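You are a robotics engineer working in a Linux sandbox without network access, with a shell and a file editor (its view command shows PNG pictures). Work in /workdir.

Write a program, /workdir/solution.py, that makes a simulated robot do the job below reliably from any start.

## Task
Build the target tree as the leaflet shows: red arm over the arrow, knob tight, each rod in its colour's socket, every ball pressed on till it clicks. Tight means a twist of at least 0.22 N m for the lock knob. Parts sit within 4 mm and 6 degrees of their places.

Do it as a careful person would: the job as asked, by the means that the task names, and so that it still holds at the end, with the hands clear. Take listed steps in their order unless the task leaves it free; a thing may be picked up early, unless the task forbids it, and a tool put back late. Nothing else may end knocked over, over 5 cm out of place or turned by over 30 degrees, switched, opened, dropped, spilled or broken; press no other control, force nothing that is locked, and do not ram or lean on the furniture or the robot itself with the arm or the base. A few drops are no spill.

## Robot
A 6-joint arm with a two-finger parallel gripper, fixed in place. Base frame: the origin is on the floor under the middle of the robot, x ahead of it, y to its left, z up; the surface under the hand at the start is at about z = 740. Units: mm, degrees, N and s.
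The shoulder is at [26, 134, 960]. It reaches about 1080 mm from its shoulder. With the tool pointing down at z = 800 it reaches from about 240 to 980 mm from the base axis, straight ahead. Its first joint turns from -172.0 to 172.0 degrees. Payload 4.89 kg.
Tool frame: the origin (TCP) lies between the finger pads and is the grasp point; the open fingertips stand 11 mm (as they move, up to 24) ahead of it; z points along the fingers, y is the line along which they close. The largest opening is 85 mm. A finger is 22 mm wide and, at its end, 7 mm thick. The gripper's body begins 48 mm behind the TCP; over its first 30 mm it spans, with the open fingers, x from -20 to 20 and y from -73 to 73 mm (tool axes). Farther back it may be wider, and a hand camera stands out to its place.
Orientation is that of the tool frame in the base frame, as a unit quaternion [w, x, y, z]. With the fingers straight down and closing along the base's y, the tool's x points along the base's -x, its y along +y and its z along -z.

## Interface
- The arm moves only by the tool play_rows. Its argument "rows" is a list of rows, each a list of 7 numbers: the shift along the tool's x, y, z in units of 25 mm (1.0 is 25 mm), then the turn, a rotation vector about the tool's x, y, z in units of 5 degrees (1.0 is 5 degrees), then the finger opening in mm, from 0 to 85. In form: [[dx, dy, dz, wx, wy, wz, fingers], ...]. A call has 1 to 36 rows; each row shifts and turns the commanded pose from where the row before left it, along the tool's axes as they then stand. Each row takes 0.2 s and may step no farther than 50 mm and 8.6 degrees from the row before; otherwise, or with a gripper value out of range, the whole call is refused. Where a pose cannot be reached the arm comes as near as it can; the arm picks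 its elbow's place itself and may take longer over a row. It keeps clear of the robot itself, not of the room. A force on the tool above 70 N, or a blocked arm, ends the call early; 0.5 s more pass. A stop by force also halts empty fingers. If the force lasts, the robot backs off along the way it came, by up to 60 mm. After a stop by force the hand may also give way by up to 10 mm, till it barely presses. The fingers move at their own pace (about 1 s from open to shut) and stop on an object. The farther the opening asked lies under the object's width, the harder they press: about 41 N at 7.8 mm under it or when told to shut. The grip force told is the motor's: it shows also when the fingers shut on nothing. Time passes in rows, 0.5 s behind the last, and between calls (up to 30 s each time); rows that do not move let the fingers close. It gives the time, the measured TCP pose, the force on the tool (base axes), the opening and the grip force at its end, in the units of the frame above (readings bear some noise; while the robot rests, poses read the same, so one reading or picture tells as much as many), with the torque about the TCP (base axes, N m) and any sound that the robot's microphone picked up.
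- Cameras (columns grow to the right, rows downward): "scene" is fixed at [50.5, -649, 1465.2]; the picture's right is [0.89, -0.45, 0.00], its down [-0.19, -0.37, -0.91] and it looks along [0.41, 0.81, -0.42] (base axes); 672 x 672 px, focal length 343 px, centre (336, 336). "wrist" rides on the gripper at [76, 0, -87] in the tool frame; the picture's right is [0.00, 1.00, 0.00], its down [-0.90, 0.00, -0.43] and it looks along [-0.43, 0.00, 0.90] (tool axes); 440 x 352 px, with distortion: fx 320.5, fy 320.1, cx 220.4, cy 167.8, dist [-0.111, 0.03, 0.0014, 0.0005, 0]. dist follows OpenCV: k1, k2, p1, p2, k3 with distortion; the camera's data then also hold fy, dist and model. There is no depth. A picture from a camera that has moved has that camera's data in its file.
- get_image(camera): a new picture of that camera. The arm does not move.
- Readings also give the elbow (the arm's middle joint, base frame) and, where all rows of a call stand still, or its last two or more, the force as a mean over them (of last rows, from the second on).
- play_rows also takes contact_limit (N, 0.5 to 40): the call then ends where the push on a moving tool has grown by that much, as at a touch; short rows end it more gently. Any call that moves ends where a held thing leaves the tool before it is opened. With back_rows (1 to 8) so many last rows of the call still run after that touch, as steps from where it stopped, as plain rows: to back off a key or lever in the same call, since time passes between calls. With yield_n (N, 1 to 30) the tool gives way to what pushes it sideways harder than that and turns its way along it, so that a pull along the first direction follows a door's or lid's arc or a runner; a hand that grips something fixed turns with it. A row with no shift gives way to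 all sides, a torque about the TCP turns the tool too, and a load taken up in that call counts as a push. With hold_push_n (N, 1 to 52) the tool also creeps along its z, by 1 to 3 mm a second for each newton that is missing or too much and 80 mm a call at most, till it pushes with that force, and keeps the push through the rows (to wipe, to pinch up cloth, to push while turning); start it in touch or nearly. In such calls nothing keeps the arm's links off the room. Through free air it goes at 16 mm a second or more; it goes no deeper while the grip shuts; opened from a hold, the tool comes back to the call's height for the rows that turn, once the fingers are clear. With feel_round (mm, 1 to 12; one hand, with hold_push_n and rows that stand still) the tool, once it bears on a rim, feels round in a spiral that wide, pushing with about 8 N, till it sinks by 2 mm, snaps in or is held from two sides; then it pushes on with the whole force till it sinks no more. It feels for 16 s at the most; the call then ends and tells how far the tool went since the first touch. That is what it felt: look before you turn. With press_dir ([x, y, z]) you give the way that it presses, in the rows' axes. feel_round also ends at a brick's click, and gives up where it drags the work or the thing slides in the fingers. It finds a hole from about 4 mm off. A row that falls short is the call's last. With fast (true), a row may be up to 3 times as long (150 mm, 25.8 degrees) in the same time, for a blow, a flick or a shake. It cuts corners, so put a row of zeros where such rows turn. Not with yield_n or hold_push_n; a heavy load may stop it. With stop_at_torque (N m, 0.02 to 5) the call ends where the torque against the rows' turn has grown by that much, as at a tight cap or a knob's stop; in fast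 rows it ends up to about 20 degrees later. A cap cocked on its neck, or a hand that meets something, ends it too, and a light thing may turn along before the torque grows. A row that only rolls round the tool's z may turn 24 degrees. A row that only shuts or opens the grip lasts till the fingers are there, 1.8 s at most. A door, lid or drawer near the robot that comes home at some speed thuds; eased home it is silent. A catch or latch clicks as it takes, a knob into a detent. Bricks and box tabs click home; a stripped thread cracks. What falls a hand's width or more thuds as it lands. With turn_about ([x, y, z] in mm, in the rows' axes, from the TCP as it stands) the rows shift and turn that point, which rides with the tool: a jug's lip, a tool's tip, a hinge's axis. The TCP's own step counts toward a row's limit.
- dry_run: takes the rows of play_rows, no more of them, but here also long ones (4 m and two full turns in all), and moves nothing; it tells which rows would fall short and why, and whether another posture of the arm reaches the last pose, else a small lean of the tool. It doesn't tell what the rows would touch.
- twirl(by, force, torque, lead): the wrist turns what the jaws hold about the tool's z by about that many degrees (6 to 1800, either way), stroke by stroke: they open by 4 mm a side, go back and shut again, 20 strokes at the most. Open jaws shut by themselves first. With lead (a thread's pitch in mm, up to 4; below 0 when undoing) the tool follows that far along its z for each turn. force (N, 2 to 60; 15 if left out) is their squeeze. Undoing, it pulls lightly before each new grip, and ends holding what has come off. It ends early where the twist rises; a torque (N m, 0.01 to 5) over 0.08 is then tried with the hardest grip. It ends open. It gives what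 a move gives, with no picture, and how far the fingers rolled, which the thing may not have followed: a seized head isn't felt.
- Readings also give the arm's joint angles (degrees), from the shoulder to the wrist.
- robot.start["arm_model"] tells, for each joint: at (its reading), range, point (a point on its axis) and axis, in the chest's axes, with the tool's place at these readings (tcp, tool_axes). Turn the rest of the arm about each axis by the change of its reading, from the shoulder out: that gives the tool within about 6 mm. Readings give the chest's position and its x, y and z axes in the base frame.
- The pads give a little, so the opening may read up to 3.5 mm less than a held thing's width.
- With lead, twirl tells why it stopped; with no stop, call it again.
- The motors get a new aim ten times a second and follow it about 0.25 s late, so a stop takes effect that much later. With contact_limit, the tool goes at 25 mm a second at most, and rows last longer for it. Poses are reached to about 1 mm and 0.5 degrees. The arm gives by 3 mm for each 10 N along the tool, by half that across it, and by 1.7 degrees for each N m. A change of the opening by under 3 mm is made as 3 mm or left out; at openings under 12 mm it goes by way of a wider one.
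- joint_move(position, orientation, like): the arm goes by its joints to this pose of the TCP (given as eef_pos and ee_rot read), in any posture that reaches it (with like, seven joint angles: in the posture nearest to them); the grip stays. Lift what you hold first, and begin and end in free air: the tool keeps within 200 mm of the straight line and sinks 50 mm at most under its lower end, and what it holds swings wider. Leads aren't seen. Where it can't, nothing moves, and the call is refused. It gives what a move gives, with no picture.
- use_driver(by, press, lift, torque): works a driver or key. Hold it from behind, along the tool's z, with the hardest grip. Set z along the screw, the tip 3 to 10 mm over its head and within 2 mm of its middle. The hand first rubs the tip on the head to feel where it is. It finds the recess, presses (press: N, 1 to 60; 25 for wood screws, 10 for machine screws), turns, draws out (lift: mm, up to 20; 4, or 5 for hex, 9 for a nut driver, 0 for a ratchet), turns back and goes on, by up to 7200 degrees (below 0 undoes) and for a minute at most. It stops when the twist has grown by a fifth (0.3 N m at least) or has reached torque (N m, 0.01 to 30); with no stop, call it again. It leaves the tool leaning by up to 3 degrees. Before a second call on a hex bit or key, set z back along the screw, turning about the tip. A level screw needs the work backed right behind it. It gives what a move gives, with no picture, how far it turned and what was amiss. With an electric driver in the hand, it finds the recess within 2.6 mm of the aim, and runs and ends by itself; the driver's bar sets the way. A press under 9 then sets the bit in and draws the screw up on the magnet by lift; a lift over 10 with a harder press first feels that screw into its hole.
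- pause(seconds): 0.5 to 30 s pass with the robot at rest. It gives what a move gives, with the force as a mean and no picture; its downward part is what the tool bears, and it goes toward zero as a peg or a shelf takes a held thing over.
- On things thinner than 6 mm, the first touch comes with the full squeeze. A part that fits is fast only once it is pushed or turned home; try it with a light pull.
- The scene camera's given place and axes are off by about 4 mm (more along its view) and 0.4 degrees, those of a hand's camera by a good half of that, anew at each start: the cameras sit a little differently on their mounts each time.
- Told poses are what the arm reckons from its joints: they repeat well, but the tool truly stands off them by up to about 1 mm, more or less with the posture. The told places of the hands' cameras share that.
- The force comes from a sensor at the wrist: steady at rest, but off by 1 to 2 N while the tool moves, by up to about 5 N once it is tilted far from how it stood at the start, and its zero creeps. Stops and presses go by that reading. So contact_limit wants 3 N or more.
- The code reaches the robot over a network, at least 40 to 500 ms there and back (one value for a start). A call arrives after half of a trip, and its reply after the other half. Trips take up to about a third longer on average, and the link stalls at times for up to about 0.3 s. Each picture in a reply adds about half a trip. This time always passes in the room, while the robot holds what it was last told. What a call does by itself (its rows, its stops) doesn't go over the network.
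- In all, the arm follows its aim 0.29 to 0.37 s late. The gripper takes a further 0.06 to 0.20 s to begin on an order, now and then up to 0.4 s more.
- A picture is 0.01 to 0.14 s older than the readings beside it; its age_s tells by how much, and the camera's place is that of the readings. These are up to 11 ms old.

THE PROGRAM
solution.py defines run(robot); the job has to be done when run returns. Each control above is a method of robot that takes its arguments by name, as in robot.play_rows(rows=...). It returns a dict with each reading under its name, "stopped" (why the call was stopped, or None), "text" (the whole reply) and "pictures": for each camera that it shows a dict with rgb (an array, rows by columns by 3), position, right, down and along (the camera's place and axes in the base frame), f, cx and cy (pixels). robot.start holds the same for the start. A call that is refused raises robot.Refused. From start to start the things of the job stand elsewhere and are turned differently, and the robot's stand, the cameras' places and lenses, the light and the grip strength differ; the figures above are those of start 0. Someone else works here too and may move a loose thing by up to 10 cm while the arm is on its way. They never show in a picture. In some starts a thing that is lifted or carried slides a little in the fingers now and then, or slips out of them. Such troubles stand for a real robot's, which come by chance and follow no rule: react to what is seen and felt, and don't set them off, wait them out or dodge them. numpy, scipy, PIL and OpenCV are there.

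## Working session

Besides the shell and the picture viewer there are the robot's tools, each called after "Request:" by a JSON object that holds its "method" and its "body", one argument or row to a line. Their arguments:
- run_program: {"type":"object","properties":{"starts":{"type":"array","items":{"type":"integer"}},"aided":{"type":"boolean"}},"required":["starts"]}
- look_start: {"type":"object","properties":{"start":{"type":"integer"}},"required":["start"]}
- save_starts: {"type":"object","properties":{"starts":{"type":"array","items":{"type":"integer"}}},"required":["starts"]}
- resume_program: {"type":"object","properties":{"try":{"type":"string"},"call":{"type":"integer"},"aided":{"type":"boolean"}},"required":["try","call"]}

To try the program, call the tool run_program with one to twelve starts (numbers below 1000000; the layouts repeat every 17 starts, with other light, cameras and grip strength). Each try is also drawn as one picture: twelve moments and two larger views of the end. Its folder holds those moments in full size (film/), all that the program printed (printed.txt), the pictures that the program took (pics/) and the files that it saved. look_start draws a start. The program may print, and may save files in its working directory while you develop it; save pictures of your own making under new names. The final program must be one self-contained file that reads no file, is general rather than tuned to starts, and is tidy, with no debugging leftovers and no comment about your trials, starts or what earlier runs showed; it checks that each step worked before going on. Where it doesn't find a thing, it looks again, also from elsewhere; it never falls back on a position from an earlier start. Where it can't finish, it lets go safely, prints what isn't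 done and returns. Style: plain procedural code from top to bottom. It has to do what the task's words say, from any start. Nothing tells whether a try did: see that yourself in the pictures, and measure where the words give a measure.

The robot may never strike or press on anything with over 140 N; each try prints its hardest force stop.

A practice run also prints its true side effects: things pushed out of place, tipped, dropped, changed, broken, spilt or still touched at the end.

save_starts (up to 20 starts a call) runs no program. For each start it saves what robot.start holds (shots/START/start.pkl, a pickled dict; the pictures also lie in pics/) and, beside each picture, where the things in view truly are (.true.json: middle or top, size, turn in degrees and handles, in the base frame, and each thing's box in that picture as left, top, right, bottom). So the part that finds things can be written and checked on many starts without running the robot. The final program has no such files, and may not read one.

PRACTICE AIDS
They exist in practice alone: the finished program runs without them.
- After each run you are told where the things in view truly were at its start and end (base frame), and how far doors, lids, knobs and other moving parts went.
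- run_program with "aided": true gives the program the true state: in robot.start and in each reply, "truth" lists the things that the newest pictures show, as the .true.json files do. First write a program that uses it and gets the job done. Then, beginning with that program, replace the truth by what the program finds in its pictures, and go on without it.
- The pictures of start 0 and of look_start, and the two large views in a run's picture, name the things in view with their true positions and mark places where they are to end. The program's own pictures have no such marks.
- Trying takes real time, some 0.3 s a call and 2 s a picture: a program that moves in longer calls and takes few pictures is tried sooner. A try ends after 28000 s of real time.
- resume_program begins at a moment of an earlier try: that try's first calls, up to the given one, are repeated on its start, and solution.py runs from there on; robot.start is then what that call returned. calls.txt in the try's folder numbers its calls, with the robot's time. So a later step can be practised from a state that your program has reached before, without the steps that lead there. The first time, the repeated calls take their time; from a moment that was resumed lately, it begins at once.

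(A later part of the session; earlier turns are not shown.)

View /workdir/tmp/a.png

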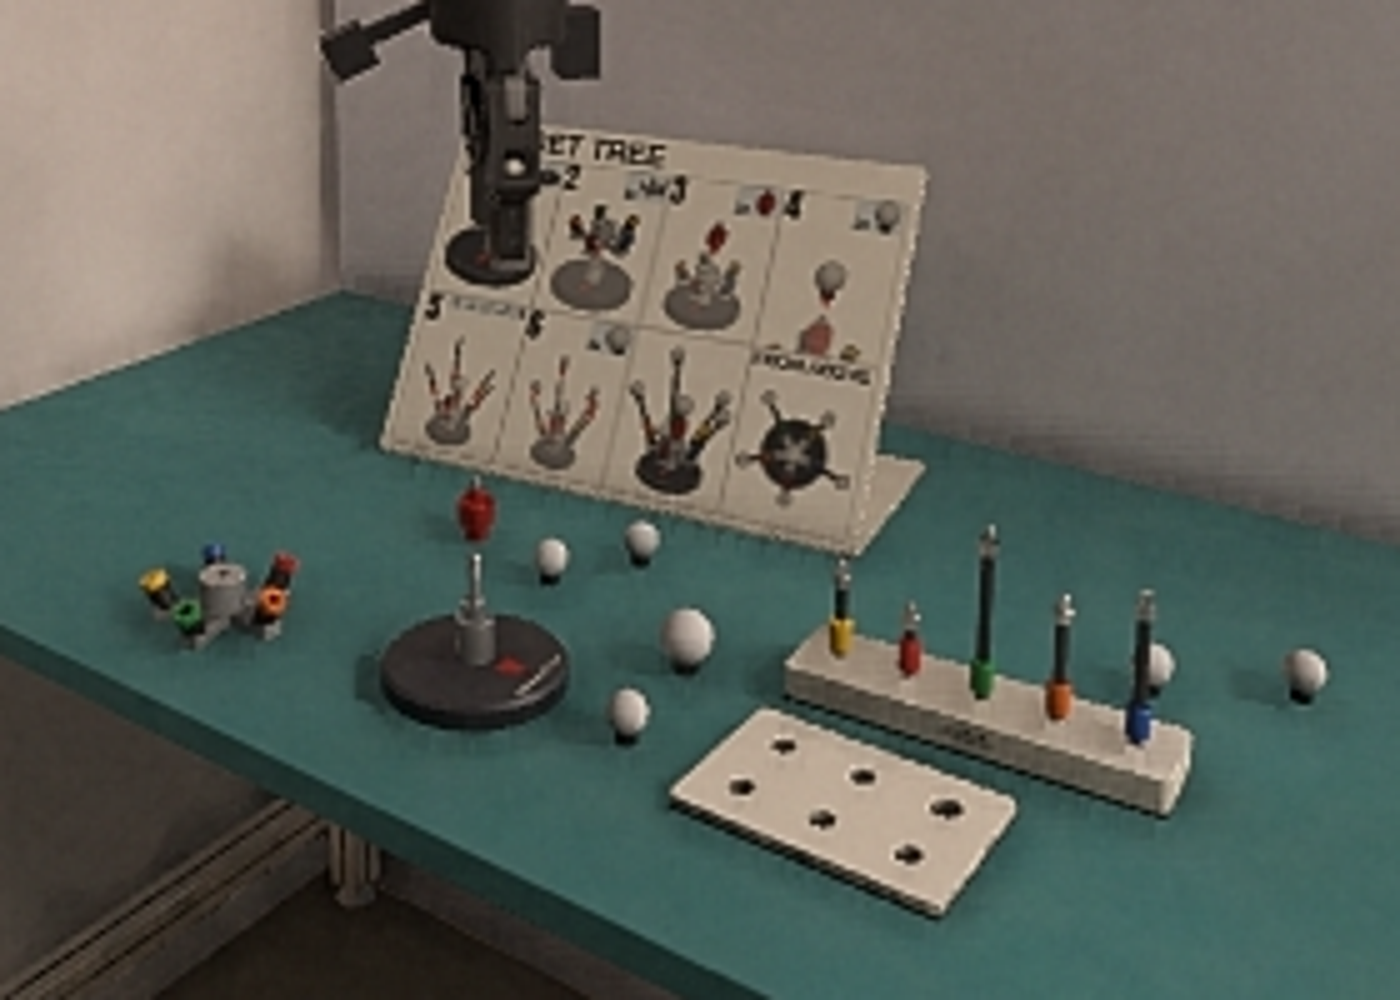

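```bash
cd /workdir; cat > dev/base.py <<'EOF'
import numpy as np, cv2, pickle
from scipy.spatial.transform import Rotation as Rot

def unit(v):
    v=np.asarray(v,float); return v/np.linalg.norm(v)
def rot_of(r):
    w,x,y,z=r['ee_rot']; return Rot.from_quat([x,y,z,w]).as_matrix()
def frame(z,xhint):
    z=unit(z); x=np.asarray(xhint,float); x=unit(x-z*(x@z)); return np.column_stack([x,np.cross(z,x),z])
def down(yaw):
    a=np.radians(yaw); return frame([0,0,-1],[-np.cos(a),-np.sin(a),0])
def rows_to(p0,R0,p1,R1,g,step=45,turn=8):
    rv=Rot.from_matrix(R0.T@R1).as_rotvec()
    n=int(max(1,np.ceil(np.linalg.norm(p1-p0)/step),np.ceil(np.degrees(np.linalg.norm(rv))/turn)))
    rows=[];R=R0
    for i in range(n):
        rows.append(list(R.T@(p1-p0)/n/25)+list(np.degrees(rv)/n/5)+[g])
        R=R@Rot.from_rotvec(rv/n).as_matrix()
    return [[float(x) for x in r] for r in rows]
class S: pass
def go(robot,p,R,g=85,**k):
    p=np.array(p,float)
    rows=rows_to(np.array(S.r['eef_pos']),rot_of(S.r),p,R,g,step=k.pop('step',45))
    while rows:
        S.r=robot.play_rows(rows=rows[:36],**k); rows=rows[36:]
        if S.r['stopped']: break
    e=np.array(S.r['eef_pos'])-p
    print('go',np.round(p,1),'err',np.round(e,1),round(np.degrees(Rot.from_matrix(R.T@rot_of(S.r)).magnitude()),2),S.r['stopped'],S.r['ft_force'],S.r['opening'],S.r['clock'], list(S.r.get('pictures',{})))
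    return S.r
CAM=np.array([76,0,-87.]); ALONG=np.array([-0.43,0,0.9028])
def cam_pose(target,dist,az,el):
    # camera looks at target along azimuth az, el degrees under the horizon
    a,e=np.radians([az,el])
    al=np.array([np.cos(a)*np.cos(e),np.sin(a)*np.cos(e),-np.sin(e)])
    return al
def look(robot,target,dist,az,el,g=85,flip=False):
    al=cam_pose(target,dist,az,el)
    a=np.radians(az); h=np.array([np.cos(a),np.sin(a),0])
    t=np.radians(el+25.47) if not flip else np.radians(el-25.47)
    z=h*np.cos(t)+np.array([0,0,-np.sin(t)])
    xv=-(h*np.sin(t)+np.array([0,0,np.cos(t)]))
    if flip: xv=-xv
    R=frame(z,xv)
    p=np.array(target,float)-al*dist-R@CAM
    go(robot,p,R,g)
    return robot.get_image(camera='wrist')
EOF
python3 -c "
import pickle,numpy as np
d=pickle.load(open('shots/4/start.pkl','rb'));c=d['pictures']['scene']
def ray(u,v): return c['along']+c['right']*(u-c['cx'])/c['f']+c['down']*(v-c['cy'])/c['f']
for u,v in [(306.4,409),(401,431),(415,413)]:
    r=ray(u,v); print(c['position']+r*(740-c['position'][2])/r[2])
for u,v in [(323,344),(415.4,354)]:
  for z in [900,920,940,960]:
    r=ray(u,v); print(c['position']+r*(z-c['position'][2])/r[2])
"
```

```text
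[477.77800433 724.15705603 740.        ]
[814.04269534 460.46372305 740.        ]
[929.52128445 611.86125029 740.        ]
[ 621.89203853 1349.15211206  900.        ]
[ 610.95778262 1250.60946781  920.        ]
[ 600.02352672 1152.06682357  940.        ]
[ 589.08927081 1053.52417932  960.        ]
[1082.19495105 1004.96312141  900.        ]
[1048.55771548  923.3965063   920.        ]
[1014.92047992  841.82989119  940.        ]
[981.28324436 760.26327607 960.        ]
```

```bash
cd /workdir; cat > dev/explore1.py <<'EOF'
def run(robot):
    S.r=robot.start
    print(robot.start.get('truth'))
    c=np.array([680,635,860.]); ex=unit([336,-264,0]); 
    up=unit([0.62*0.4,0.79*0.4,0.9])
    for dx,dz,d in [(0,0,360),(-130,50,200),(0,50,200),(130,50,200),(130,-55,200),(0,-55,200),(-130,-55,200)]:
        r=look(robot,c+ex*dx+up*dz,d,52,45)
    print(r.keys(), r['text'])
    go(robot,[500,350,1000],down(0))
    hub=[350,431,757]
    for az,el,d in [(30,64.5,200),(30,90,170),(30,30,200),(90,30,200),(-30,30,200)]:
        look(robot,hub,d,az,el)
    go(robot,[400,350,950],down(0))
    for az,el,d in [(30,64.5,200),(30,30,200)]:
        look(robot,[507,320,800],d,az,el)
    go(robot,[500,450,950],down(0))
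    for az,el,d in [(30,64.5,170),(-30,35,180)]:
        look(robot,[531,525,770],d,az,el)
    go(robot,[600,250,1000],down(0))
    for az,el,d in [(49,64.5,270),(49,25,250)]:
        look(robot,[800,219,810],d,az,el)
    for az,el,d in [(49,35,180)]:
        look(robot,[642,314,765],d,az,el)
    go(robot,[500,250,1000],down(0))
EOF
cat dev/base.py dev/explore1.py > solution.py
```

```text
(no output)
```

Request:
{"method": "run_program", "body": {
  "starts": [4],
  "aided": true
}}

```text
start 4: the program ran to its end; ended at 58 s after 43 calls; force stops 0; side effects: none; picture: runs/003_start4/film.png
truly, at the start (base frame, mm): target tree foot middle [507.0, 320.0, 784.0], turned 52.0 degrees; five-arm hub middle [350.0, 431.0, 757.0], turned 117.0 degrees; red target rod middle [767.0, 249.0, 778.0], turned -41.0 degrees; blue target rod middle [868.0, 160.0, 800.0], turned -41.0 degrees; yellow target rod middle [733.0, 278.0, 785.0], turned -41.0 degrees; green target rod middle [800.0, 219.0, 808.0], turned -41.0 degrees; orange target rod middle [834.0, 190.0, 793.0], turned -41.0 degrees; lock knob middle [531.0, 525.0, 764.0], turned 46.0 degrees; target ball middle [925.0, 246.0, 756.0], turned -81.0 degrees; target ball middle [575.0, 445.0, 756.0], turned -113.0 degrees; target ball middle [645.0, 464.0, 756.0], turned -101.0 degrees; target ball middle [589.0, 241.0, 756.0], turned 63.0 degrees; target ball middle [1015.0, 225.0, 756.0], turned -128.0 degrees; large target ball middle [642.0, 314.0, 761.0], turned 47.0 degrees; ball holder middle [693.0, 156.0, 745.0], turned -45.0 degrees; rod holder middle [800.0, 219.0, 752.0], turned -41.0 degrees
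truly, at the end (base frame, mm): target tree foot middle [507.0, 320.0, 784.0], turned 52.0 degrees; five-arm hub middle [350.0, 431.0, 757.0], turned 117.0 degrees; red target rod middle [767.0, 249.0, 778.0], turned -41.0 degrees; blue target rod middle [868.0, 160.0, 800.0], turned -41.0 degrees; yellow target rod middle [733.0, 278.0, 785.0], turned -41.0 degrees; green target rod middle [800.0, 219.0, 808.0], turned -41.0 degrees; orange target rod middle [834.0, 190.0, 793.0], turned -41.0 degrees; lock knob middle [531.0, 525.0, 764.0], turned 46.0 degrees; target ball middle [925.0, 246.0, 756.0], turned -81.0 degrees; target ball middle [575.0, 445.0, 756.0], turned -113.0 degrees; target ball middle [645.0, 464.0, 756.0], turned -101.0 degrees; target ball middle [589.0, 241.0, 756.0], turned 63.0 degrees; target ball middle [1015.0, 225.0, 756.0], turned -128.0 degrees; large target ball middle [642.0, 314.0, 761.0], turned 47.0 degrees; ball holder middle [693.0, 156.0, 745.0], turned -45.0 degrees; rod holder middle [800.0, 219.0, 752.0], turned -41.0 degrees
.0, 772.0]}, {'name': 'large target ball', 'centre': [642.0, 314.0, 761.0], 'size': [34.0, 34.0, 41.0], 'yaw': 47.0, 'tilt': 0, 'foot_top_z': [740.0, 781.0]}, {'name': 'ball holder', 'centre': [693.0, 156.0, 745.0], 'size': [160.0, 110.0, 10.0], 'yaw': -45.0, 'tilt': 0, 'foot_top_z': [740.0, 750.0]}, {'name': 'rod holder', 'centre': [800.0, 219.0, 752.0], 'size': [230.0, 60.0, 24.0], 'yaw': -41.0, 'tilt': 0, 'foot_top_z': [740.0, 764.0]}]
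go [ 585.3  513.8 1058. ] err [-0.3  0.1 -0.8] 0.46 None [0.1, -0.4, 0.1] 85.2 2.3 []
go [565.3 699.3 990.5] err [0.  0.4 1.2] 0.31 None [0.2, -0.3, 0.3] 85.2 4.5 []
go [667.5 619.  990.5] err [-0.4 -0.3  0.9] 0.42 None [0.3, 0.1, 0.0] 85.2 6.3 []
go [769.7 538.6 990.5] err [ 1.1  0.3 -0.6] 0.3 None [-0.1, 0.4, 0.0] 85.2 8.1 []
go [743.3 505.  894.6] err [-0.5 -0.2  0.2] 0.3 None [0.9, 0.4, 0.0] 85.2 9.9 []
go [641.1 585.3 894.6] err [ 0.8 -0.8  0.3] 0.44 None [0.6, 0.1, 0.0] 85.2 12.7 []
go [538.9 665.6 894.6] err [ 0.1 -0.1  0.7] 0.32 None [0.5, -0.3, -0.2] 85.2 14.5 []
dict_keys(['stopped', 'text', 'taken', 'truth', 'pictures']) taken
go [ 500.  350. 1000.] err [1.6 1.4 0.4] 0.56 None [0.4, 0.2, 0.1] 85.2 18.2 []
go [341.3 426.  850.6] err [0.  0.2 0.4] 0.24 None [0.4, -0.1, 0.4] 85.2 20.5 []
go [377.  446.6 815.8] err [-0.2 -0.4 -0.2] 0.44 None [0.1, -0.3, 1.2] 85.2 22.5 []
go [296.9 400.4 828.4] err [ 0.4 -0.4 -0.7] 0.4 None [1.0, 0.5, -0.6] 85.2 25.4 []
go [350.  369.7 828.4] err [ 0.5  0.5 -0.3] 0.23 None [0.9, 0.6, 0.6] 85.2 28.3 []
go [296.9 461.6 828.4] err [-0.3  0.1  0.5] 0.18 None [0.0, -1.0, -1.8] 85.2 32.5 []
go [400. 350. 950.] err [ 0.3 -0.6  0.5] 0.46 None [-0.4, -0.1, 0.0] 85.2 34.8 []
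go [498.3 315.  893.6] err [-0.2 -0.2 -0.6] 0.62 None [-0.2, 0.2, 0.4] 85.2 36.5 []
go [453.9 289.4 871.4] err [-0.5  0.5 -0.3] 0.21 None [1.0, 0.5, -0.9] 85.2 38.7 []
go [500. 450. 950.] err [ 0.8 -0.6  0.4] 0.2 None [0.1, -0.3, 0.1] 85.2 41.1 []
go [533.5 526.4 836.5] err [-0.3  0.9 -0.2] 0.25 None [-0.2, -0.2, 0.3] 85.2 42.8 []
go [497.7 544.2 835. ] err [ 0.2 -0.6 -0. ] 0.12 None [-0.1, -0.3, -1.3] 85.2 45.8 []
go [ 600.  250. 1000.] err [0.7 0.5 0.6] 0.5 None [0.1, 0.0, 0.9] 85.2 48.7 []
go [773.6 188.7 966.7] err [ 0.4 -1.3 -1.3] 0.55 None [-0.3, 0.0, 0.6] 85.2 50.9 []
go [726.1 134.  896.9] err [-0.2  0.7  0.2] 0.39 None [1.4, 0.5, 0.0] 85.2 53.1 []
go [616.8 285.  830. ] err [ 0.7 -0.4  0.7] 0.38 None [1.2, 0.1, -0.1] 85.2 55.4 []
go [ 500.  250. 1000.] err [-0.1 -0.5  0.4] 0.38 None [0.4, -0.1, 0.3] 85.2 58.2 []
```

```bash
cd /workdir; ls runs/003_start4 runs/003_start4/pics; cat runs/003_start4/calls.txt | head -8; cat > dev/mont.py <<'EOF'
import sys,glob
from PIL import Image, ImageDraw
def mont(files,out,cols=3,scale=1.5,crop=None):
    ims=[Image.open(f).convert('RGB') for f in files]
    if crop: ims=[i.crop(crop) for i in ims]
    w,h=int(ims[0].width*scale),int(ims[0].height*scale)
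    W=Image.new('RGB',(w*cols,h*((len(ims)+cols-1)//cols)))
    for k,(i,f) in enumerate(zip(ims,files)):
        i=i.resize((w,h),Image.BICUBIC); ImageDraw.Draw(i).text((3,3),f.split('/')[-1],fill=(255,255,0))
        W.paste(i,((k%cols)*w,(k//cols)*h))
    W.save(out)
if __name__=='__main__':
    d,a,b,cols,scale=sys.argv[1:6]
    fs=sorted(glob.glob(d+'/pics/*wrist.png'))[int(a):int(b)]
    mont(fs,'/workdir/tmp/m.png',int(cols),float(scale))
EOF
python3 dev/mont.py runs/003_start4 2 8 3 1.5
```

```text
runs/003_start4:
calls.txt
film
film.png
pics
printed.txt
solution.py

runs/003_start4/pics:
000_scene.json
000_scene.png
000_wrist.json
000_wrist.png
002_wrist.json
002_wrist.png
004_wrist.json
004_wrist.png
007_wrist.json
007_wrist.png
009_wrist.json
009_wrist.png
011_wrist.json
011_wrist.png
014_wrist.json
014_wrist.png
016_wrist.json
016_wrist.png
020_wrist.json
020_wrist.png
022_wrist.json
022_wrist.png
025_wrist.json
025_wrist.png
027_wrist.json
027_wrist.png
030_wrist.json
030_wrist.png
033_wrist.json
033_wrist.png
036_wrist.json
036_wrist.png
039_wrist.json
039_wrist.png
042_wrist.json
042_wrist.png
046_wrist.json
046_wrist.png
048_wrist.json
048_wrist.png
050_wrist.json
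050_wrist.png
1 2.3 s play_rows
2 2.5 s get_image
3 4.5 s play_rows
4 4.7 s get_image
5 6.3 s play_rows
6 6.5 s get_image
7 8.1 s play_rows
8 8.3 s get_image
```

View /workdir/tmp/m.png

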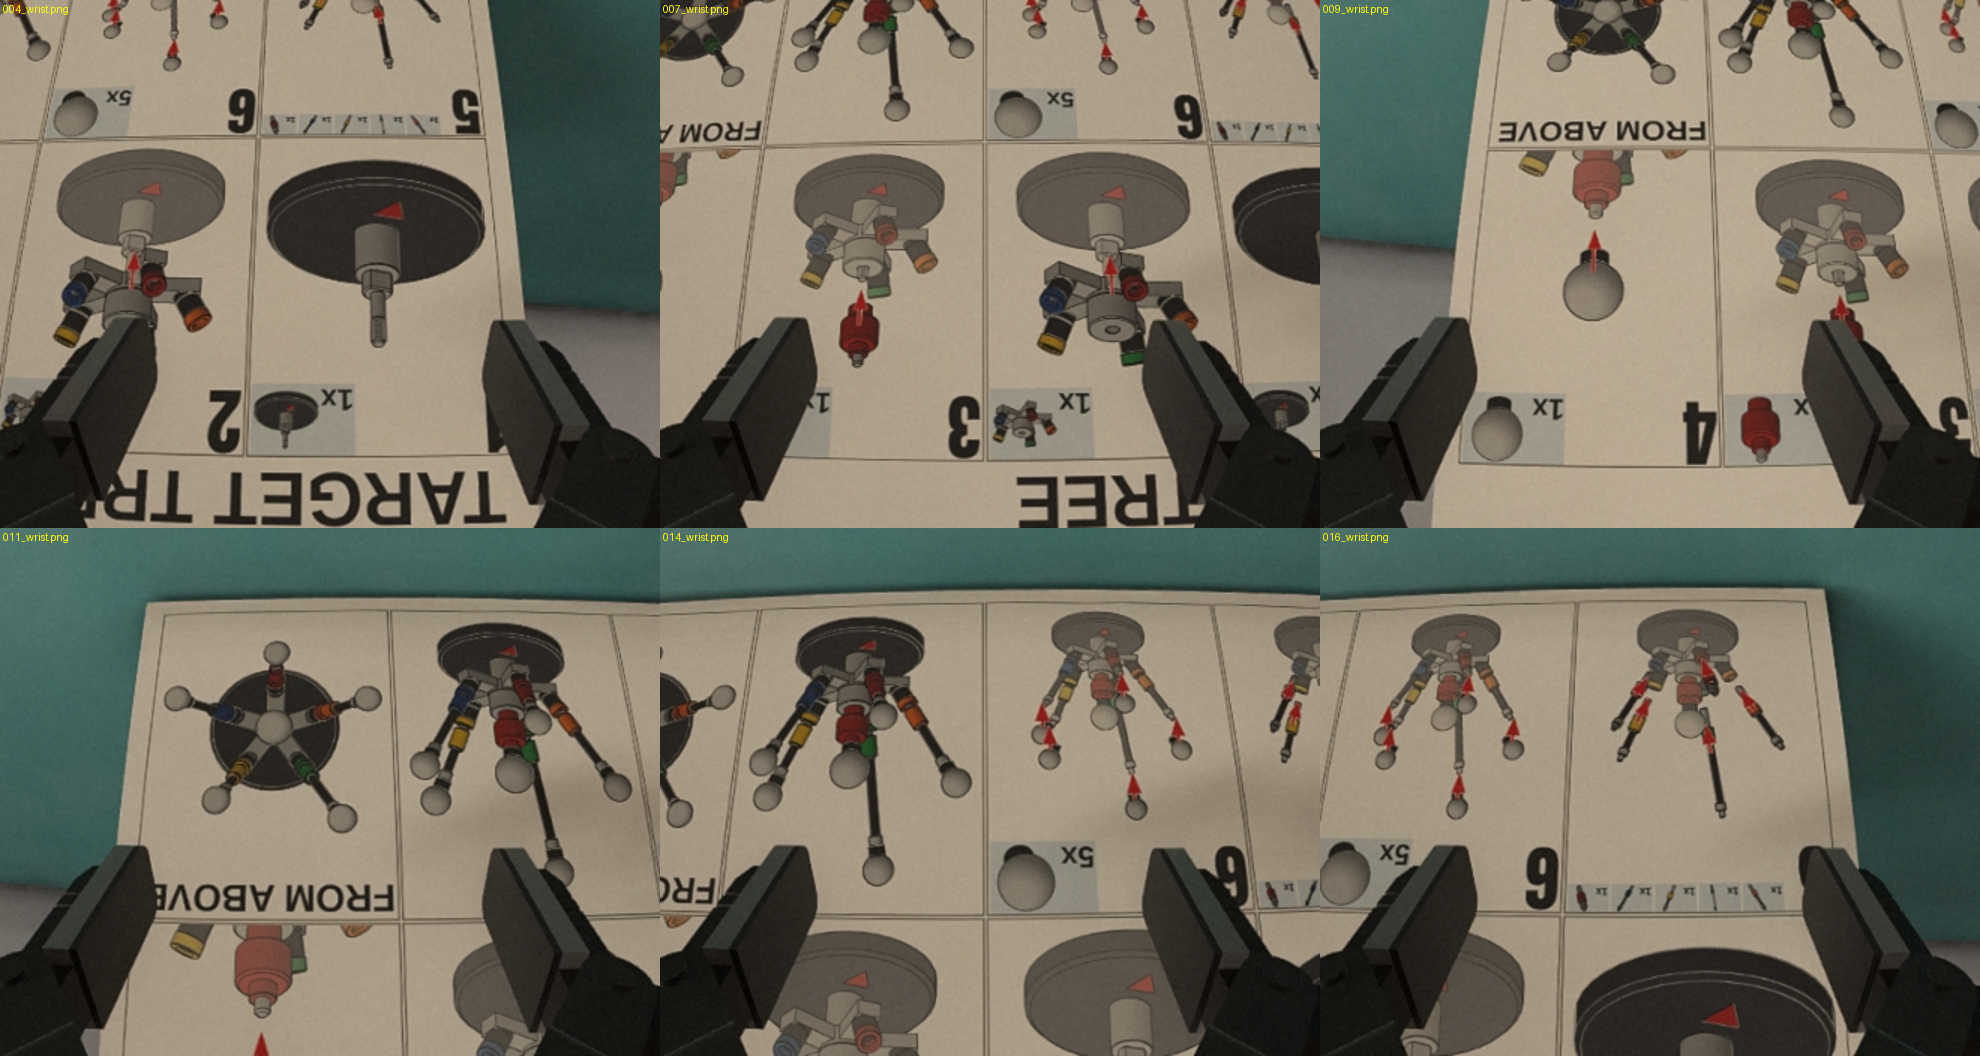

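```bash
cd /workdir; python3 dev/mont.py runs/003_start4 8 14 3 1.5; cp tmp/m.png tmp/m1.png;  python3 dev/mont.py runs/003_start4 14 20 3 1.5
```

```text
(no output)
```

View /workdir/tmp/m1.png

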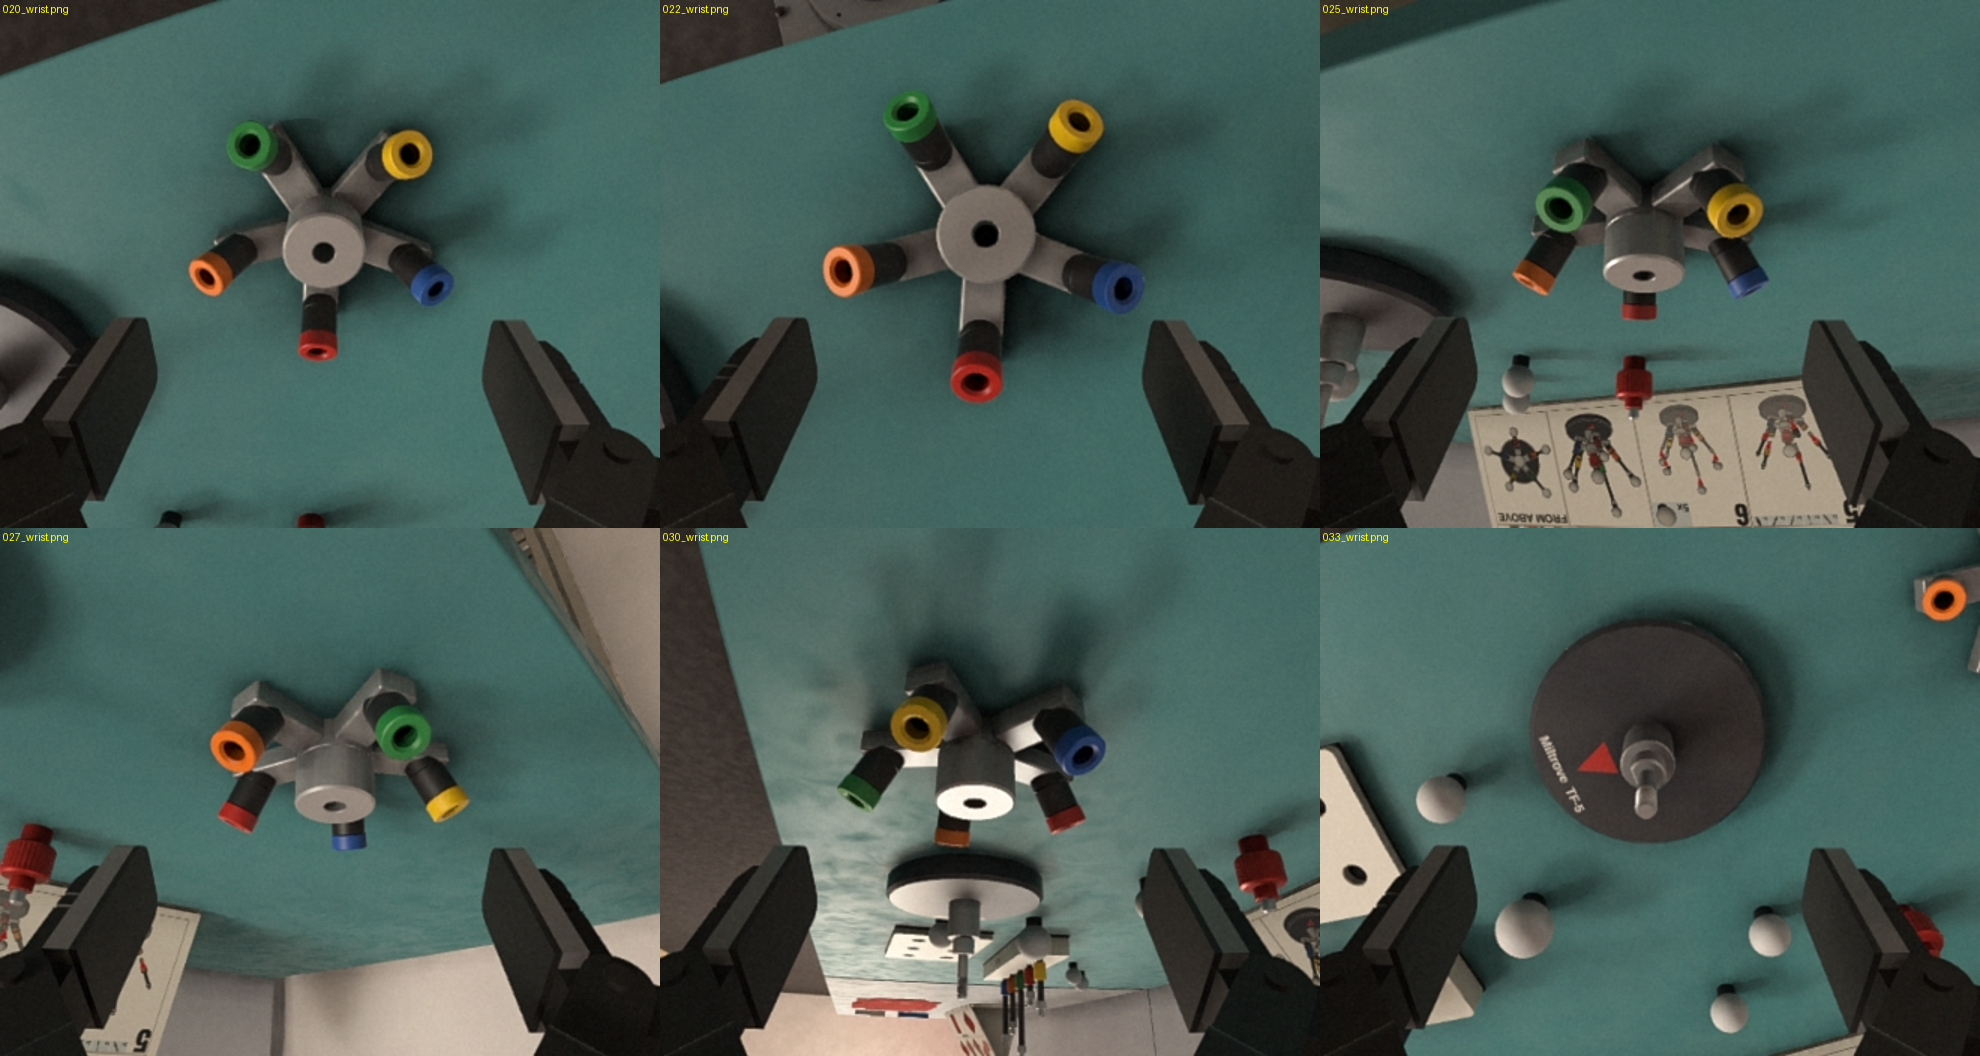

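View /workdir/tmp/m.png

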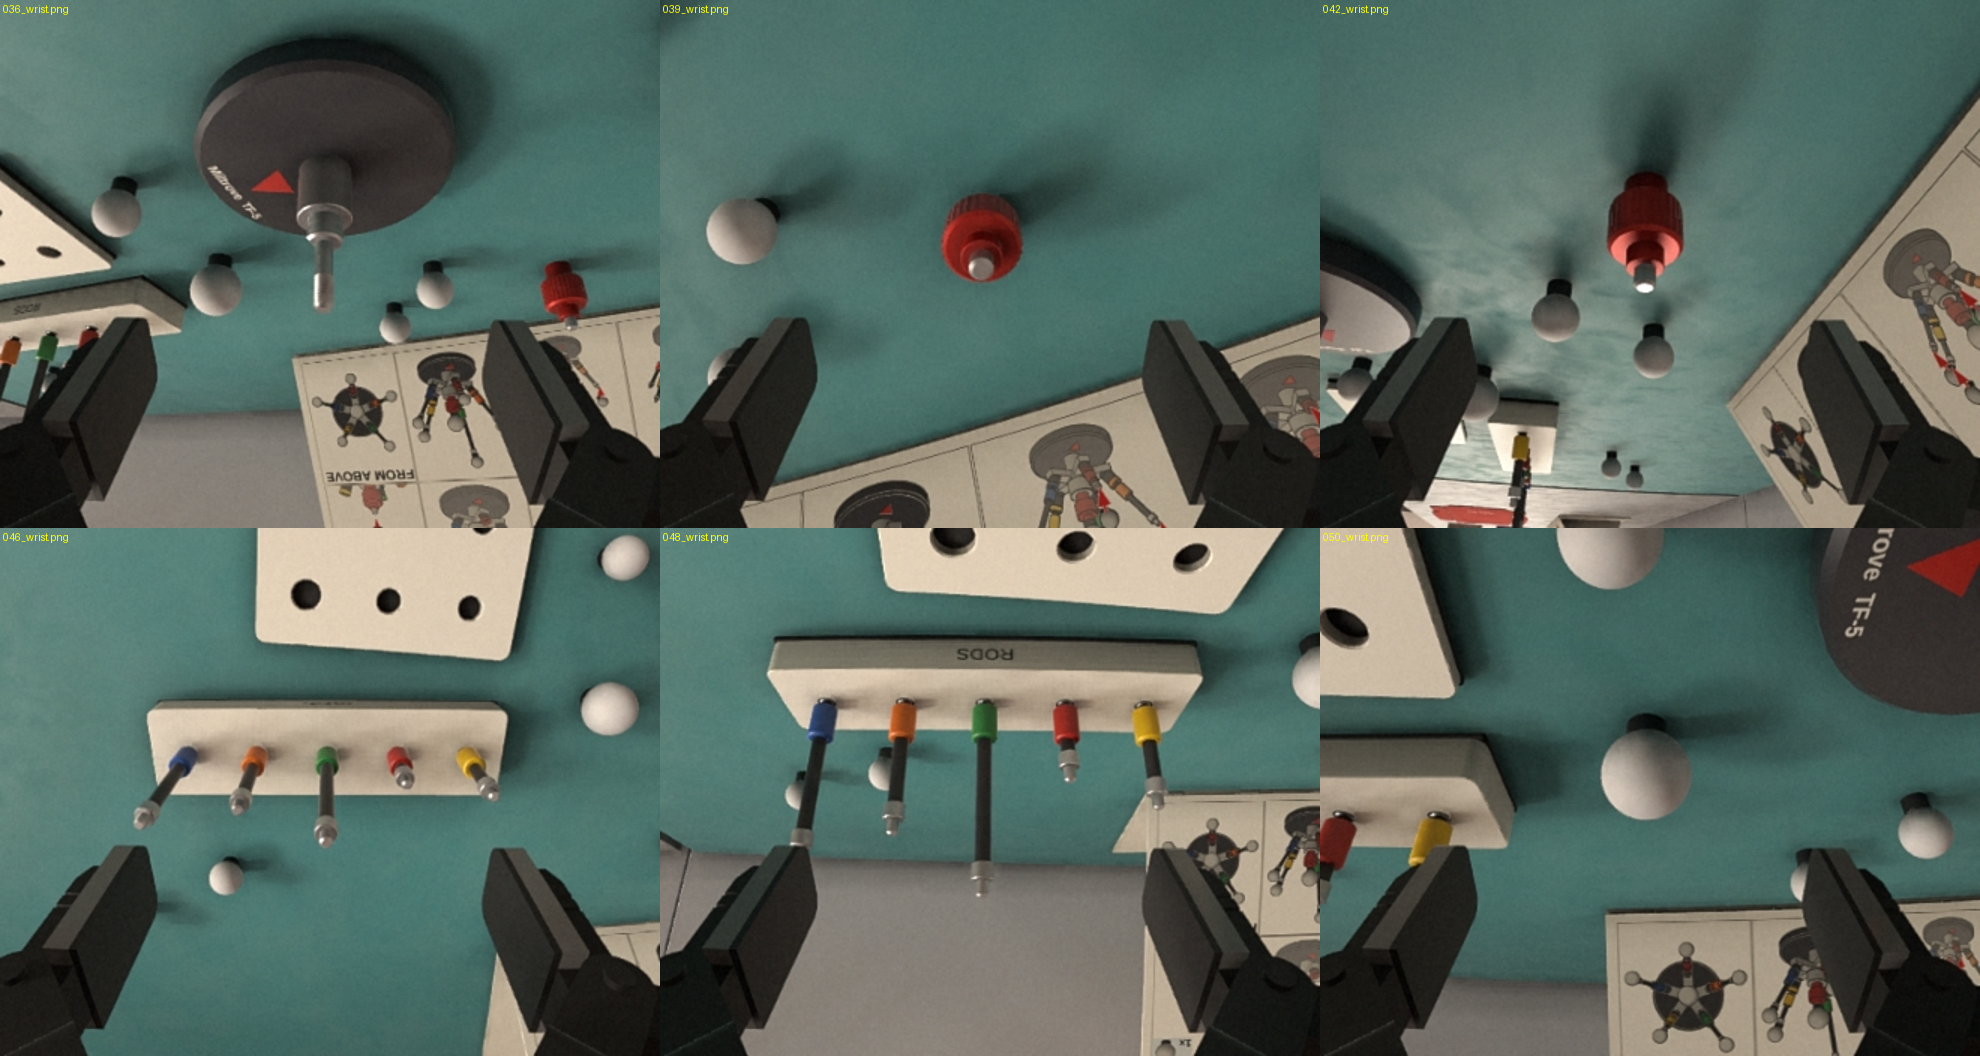

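```bash
cd /workdir; cat > dev/cam.py <<'EOF'
import numpy as np, json, cv2, glob
from PIL import Image
from scipy.spatial.transform import Rotation as Rot
def load(f):
    c=json.load(open(f.replace('.png','.json')))
    for k in ('position','right','down','along'): c[k]=np.array(c[k],float)
    c['rgb']=np.array(Image.open(f).convert('RGB')); return c
def axes(c): return np.column_stack([c['right'],c['down'],c['along']])
def K(c): return np.array([[c['f'],0,c['cx']],[0,c.get('fy',c['f']),c['cy']],[0,0,1.]])
def proj(c,P):
    q=(np.asarray(P,float)-c['position'])@axes(c)
    x,y=q[...,0]/q[...,2],q[...,1]/q[...,2]
    k1,k2,p1,p2,k3=c.get('dist',[0]*5); r2=x*x+y*y; s=1+k1*r2+k2*r2*r2+k3*r2**3
    return np.stack([c['f']*(x*s+2*p1*x*y+p2*(r2+2*x*x))+c['cx'],c.get('fy',c['f'])*(y*s+p1*(r2+2*y*y)+2*p2*x*y)+c['cy']],-1)
def ray(c,uv):
    uv=np.asarray(uv,float)
    n=cv2.undistortPointsIter(uv.reshape(-1,1,2),K(c),np.array(c.get('dist',[0.]*5),float),None,None,(3,30,1e-9)).reshape(uv.shape)
    d=np.concatenate([n,np.ones(n.shape[:-1]+(1,))],-1)@axes(c).T
    return d/np.linalg.norm(d,axis=-1,keepdims=True)
def onz(c,uv,z):
    d=ray(c,uv); return c['position']+d*((z-c['position'][2])/d[...,2:])
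def sideview(c,base,axis=(0,0,1),w=40,h0=-5,h1=95,s=8):
    # resample the picture on the plane through the axis that faces the camera
    axis=np.array(axis,float); v=np.array(base)-c['position']; e=np.cross(v,axis); e/=np.linalg.norm(e)
    X,Y=np.meshgrid(np.arange(-w*s,w*s)/s,h1-np.arange((h1-h0)*s)/s)
    uv=proj(c,np.array(base)+X[...,None]*e+Y[...,None]*axis).astype(np.float32)
    im=cv2.remap(c['rgb'],uv[...,0],uv[...,1],cv2.INTER_CUBIC)
    im=np.clip(255*(im/255.)**0.7*1.1,0,255).astype(np.uint8)
    for h in range(int(np.ceil(h0/5))*5,h1,5):
        y=int((h1-h)*s); cv2.line(im,(0,y),(25,y),(255,255,0),1); cv2.putText(im,str(h),(27,y+4),0,0.4,(255,255,0))
        for x in range(-w,w,5): cv2.circle(im,(int((x+w)*s),y),1,(255,0,255) if x else (255,255,255),-1)
    return im
EOF
cat > dev/explore2.py <<'EOF'
def run(robot):
    S.r=robot.start
    foot=np.array([507,320,795.])
    go(robot,[450,300,1000],down(0))
    # camera under the tool, looking nearly level
    for az,el,d in [(20,15,150),(75,15,150),(-38,15,150)]:
        look(robot,foot,d+20,az,el)
        go(robot,np.array(S.r['eef_pos'])+[0,0,50],rot_of(S.r))
    look(robot,foot+[0,0,10],140,20,90)
    go(robot,[400,350,980],down(0))
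    look(robot,[350,431,757],150,117-90,89.9)
    go(robot,[400,350,980],down(0))
    for az in (117-90+18,117-90-18,117-90+54):
        look(robot,[350,431,770],180,az,17)
    go(robot,[450,450,980],down(0))
    look(robot,[531,525,775],170,20,22)
    go(robot,[600,200,1000],down(0))
    look(robot,[800,219,830],250,49,8)
    go(robot,[600,200,1000],down(0))
EOF
cat dev/base.py dev/explore2.py > solution.py
```

```text
(no output)
```

Request:
{"method": "run_program", "body": {
  "starts": [4]
}}

```text
start 4: the program ran to its end; ended at 48 s after 29 calls; force stops 0; side effects: none; picture: runs/004_start4/film.png
truly, at the start (base frame, mm): target tree foot middle [507.0, 320.0, 784.0], turned 52.0 degrees; five-arm hub middle [350.0, 431.0, 757.0], turned 117.0 degrees; red target rod middle [767.0, 249.0, 778.0], turned -41.0 degrees; blue target rod middle [868.0, 160.0, 800.0], turned -41.0 degrees; yellow target rod middle [733.0, 278.0, 785.0], turned -41.0 degrees; green target rod middle [800.0, 219.0, 808.0], turned -41.0 degrees; orange target rod middle [834.0, 190.0, 793.0], turned -41.0 degrees; lock knob middle [531.0, 525.0, 764.0], turned 46.0 degrees; target ball middle [925.0, 246.0, 756.0], turned -81.0 degrees; target ball middle [575.0, 445.0, 756.0], turned -113.0 degrees; target ball middle [645.0, 464.0, 756.0], turned -101.0 degrees; target ball middle [589.0, 241.0, 756.0], turned 63.0 degrees; target ball middle [1015.0, 225.0, 756.0], turned -128.0 degrees; large target ball middle [642.0, 314.0, 761.0], turned 47.0 degrees; ball holder middle [693.0, 156.0, 745.0], turned -45.0 degrees; rod holder middle [800.0, 219.0, 752.0], turned -41.0 degrees
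truly, at the end (base frame, mm): target tree foot middle [507.0, 320.0, 784.0], turned 52.0 degrees; five-arm hub middle [350.0, 431.0, 757.0], turned 117.0 degrees; red target rod middle [767.0, 249.0, 778.0], turned -41.0 degrees; blue target rod middle [868.0, 160.0, 800.0], turned -41.0 degrees; yellow target rod middle [733.0, 278.0, 785.0], turned -41.0 degrees; green target rod middle [800.0, 219.0, 808.0], turned -41.0 degrees; orange target rod middle [834.0, 190.0, 793.0], turned -41.0 degrees; lock knob middle [531.0, 525.0, 764.0], turned 46.0 degrees; target ball middle [925.0, 246.0, 756.0], turned -81.0 degrees; target ball middle [575.0, 445.0, 756.0], turned -113.0 degrees; target ball middle [645.0, 464.0, 756.0], turned -101.0 degrees; target ball middle [589.0, 241.0, 756.0], turned 63.0 degrees; target ball middle [1015.0, 225.0, 756.0], turned -128.0 degrees; large target ball middle [642.0, 314.0, 761.0], turned 47.0 degrees; ball holder middle [693.0, 156.0, 745.0], turned -45.0 degrees; rod holder middle [800.0, 219.0, 752.0], turned -41.0 degrees
go [ 450.  300. 1000.] err [-0.2  0.5  0.1] 0.2 None [0.4, -0.1, 0.3] 85.2 1.5 []
go [461.2 303.3 840.3] err [ 0.3 -0.3  0.3] 0.47 None [0.4, 0.4, -0.9] 85.2 3.7 []
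go [461.5 303.  890.6] err [-0.7  0.1 -0.6] 0.15 None [0.8, 0.6, -2.3] 85.2 5.3 []
go [494.4 273.  840.3] err [0.4 0.1 0.5] 0.41 None [1.0, 1.0, 0.5] 85.2 7.6 []
go [494.8 273.1 890.8] err [ 0.   0.  -0.8] 0.34 None [1.6, 0.8, -0.1] 85.2 9.2 []
go [468.6 350.  840.3] err [-0.1 -0.2  0.7] 0.3 None [-0.5, -1.2, -2.2] 85.2 13.1 []
go [468.5 349.8 891. ] err [ 0.  -0.2 -0.1] 0.3 None [-0.4, -0.4, -2.8] 85.2 14.8 []
go [536.3 330.7 833.8] err [-0.3 -0.4  0.1] 0.3 None [0.1, 0.5, 1.1] 85.2 18.0 []
go [400. 350. 980.] err [0.5 0.  0. ] 0.26 None [0.2, -0.2, 0.4] 85.2 20.3 []
go [377.7 445.1 795.8] err [-0.8  0.5 -0.4] 0.46 None [0.1, -0.5, 0.9] 85.2 22.2 []
go [400. 350. 980.] err [-0.4 -0.8  0.3] 0.56 None [0.1, -0.2, -0.3] 85.2 24.6 []
go [309.9 390.9 819.9] err [-0.2 -0.8 -0.1] 0.41 None [0.6, 0.2, -0.2] 85.2 27.4 []
go [294.1 422.1 819.9] err [-0.2  0.3  0.4] 0.22 None [0.6, -0.2, -1.7] 85.2 29.7 []
go [341.1 375.1 819.9] err [ 0.3 -0.9 -0.2] 0.12 None [1.9, 1.3, 0.6] 85.2 32.8 []
go [450. 450. 980.] err [-0.9  0.3 -0.3] 0.2 None [-0.1, -0.3, -0.3] 85.2 36.4 []
go [490.8 510.4 825.9] err [ 0.7 -0.1  1. ] 0.27 None [0.1, 0.0, -0.9] 85.2 38.5 []
go [ 600.  200. 1000.] err [-0.9 -1.  -1.2] 0.49 None [0.4, 0.0, 0.2] 85.2 41.4 []
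go [712.7 118.6 880.2] err [ 0.6  0.  -0. ] 0.56 None [1.0, 1.2, -0.8] 85.2 44.3 []
go [ 600.  200. 1000.] err [0.4 0.2 1.1] 0.2 None [0.5, -0.2, 0.4] 85.2 47.6 []
```

```bash
cd /workdir; python3 dev/mont.py runs/004_start4 1 11 4 1.1; cd dev; python3 -c "
from cam import *
fs=sorted(glob.glob('../runs/004_start4/pics/*wrist.png'))
ims=[sideview(load(f),[507,320,740],w=25,s=9) for f in fs[1:4]]+[sideview(load(fs[9]),[531,525,740],w=25,s=9)]
Image.fromarray(np.hstack(ims)).save('../tmp/a.png')
"
```

```text
(no output)
```

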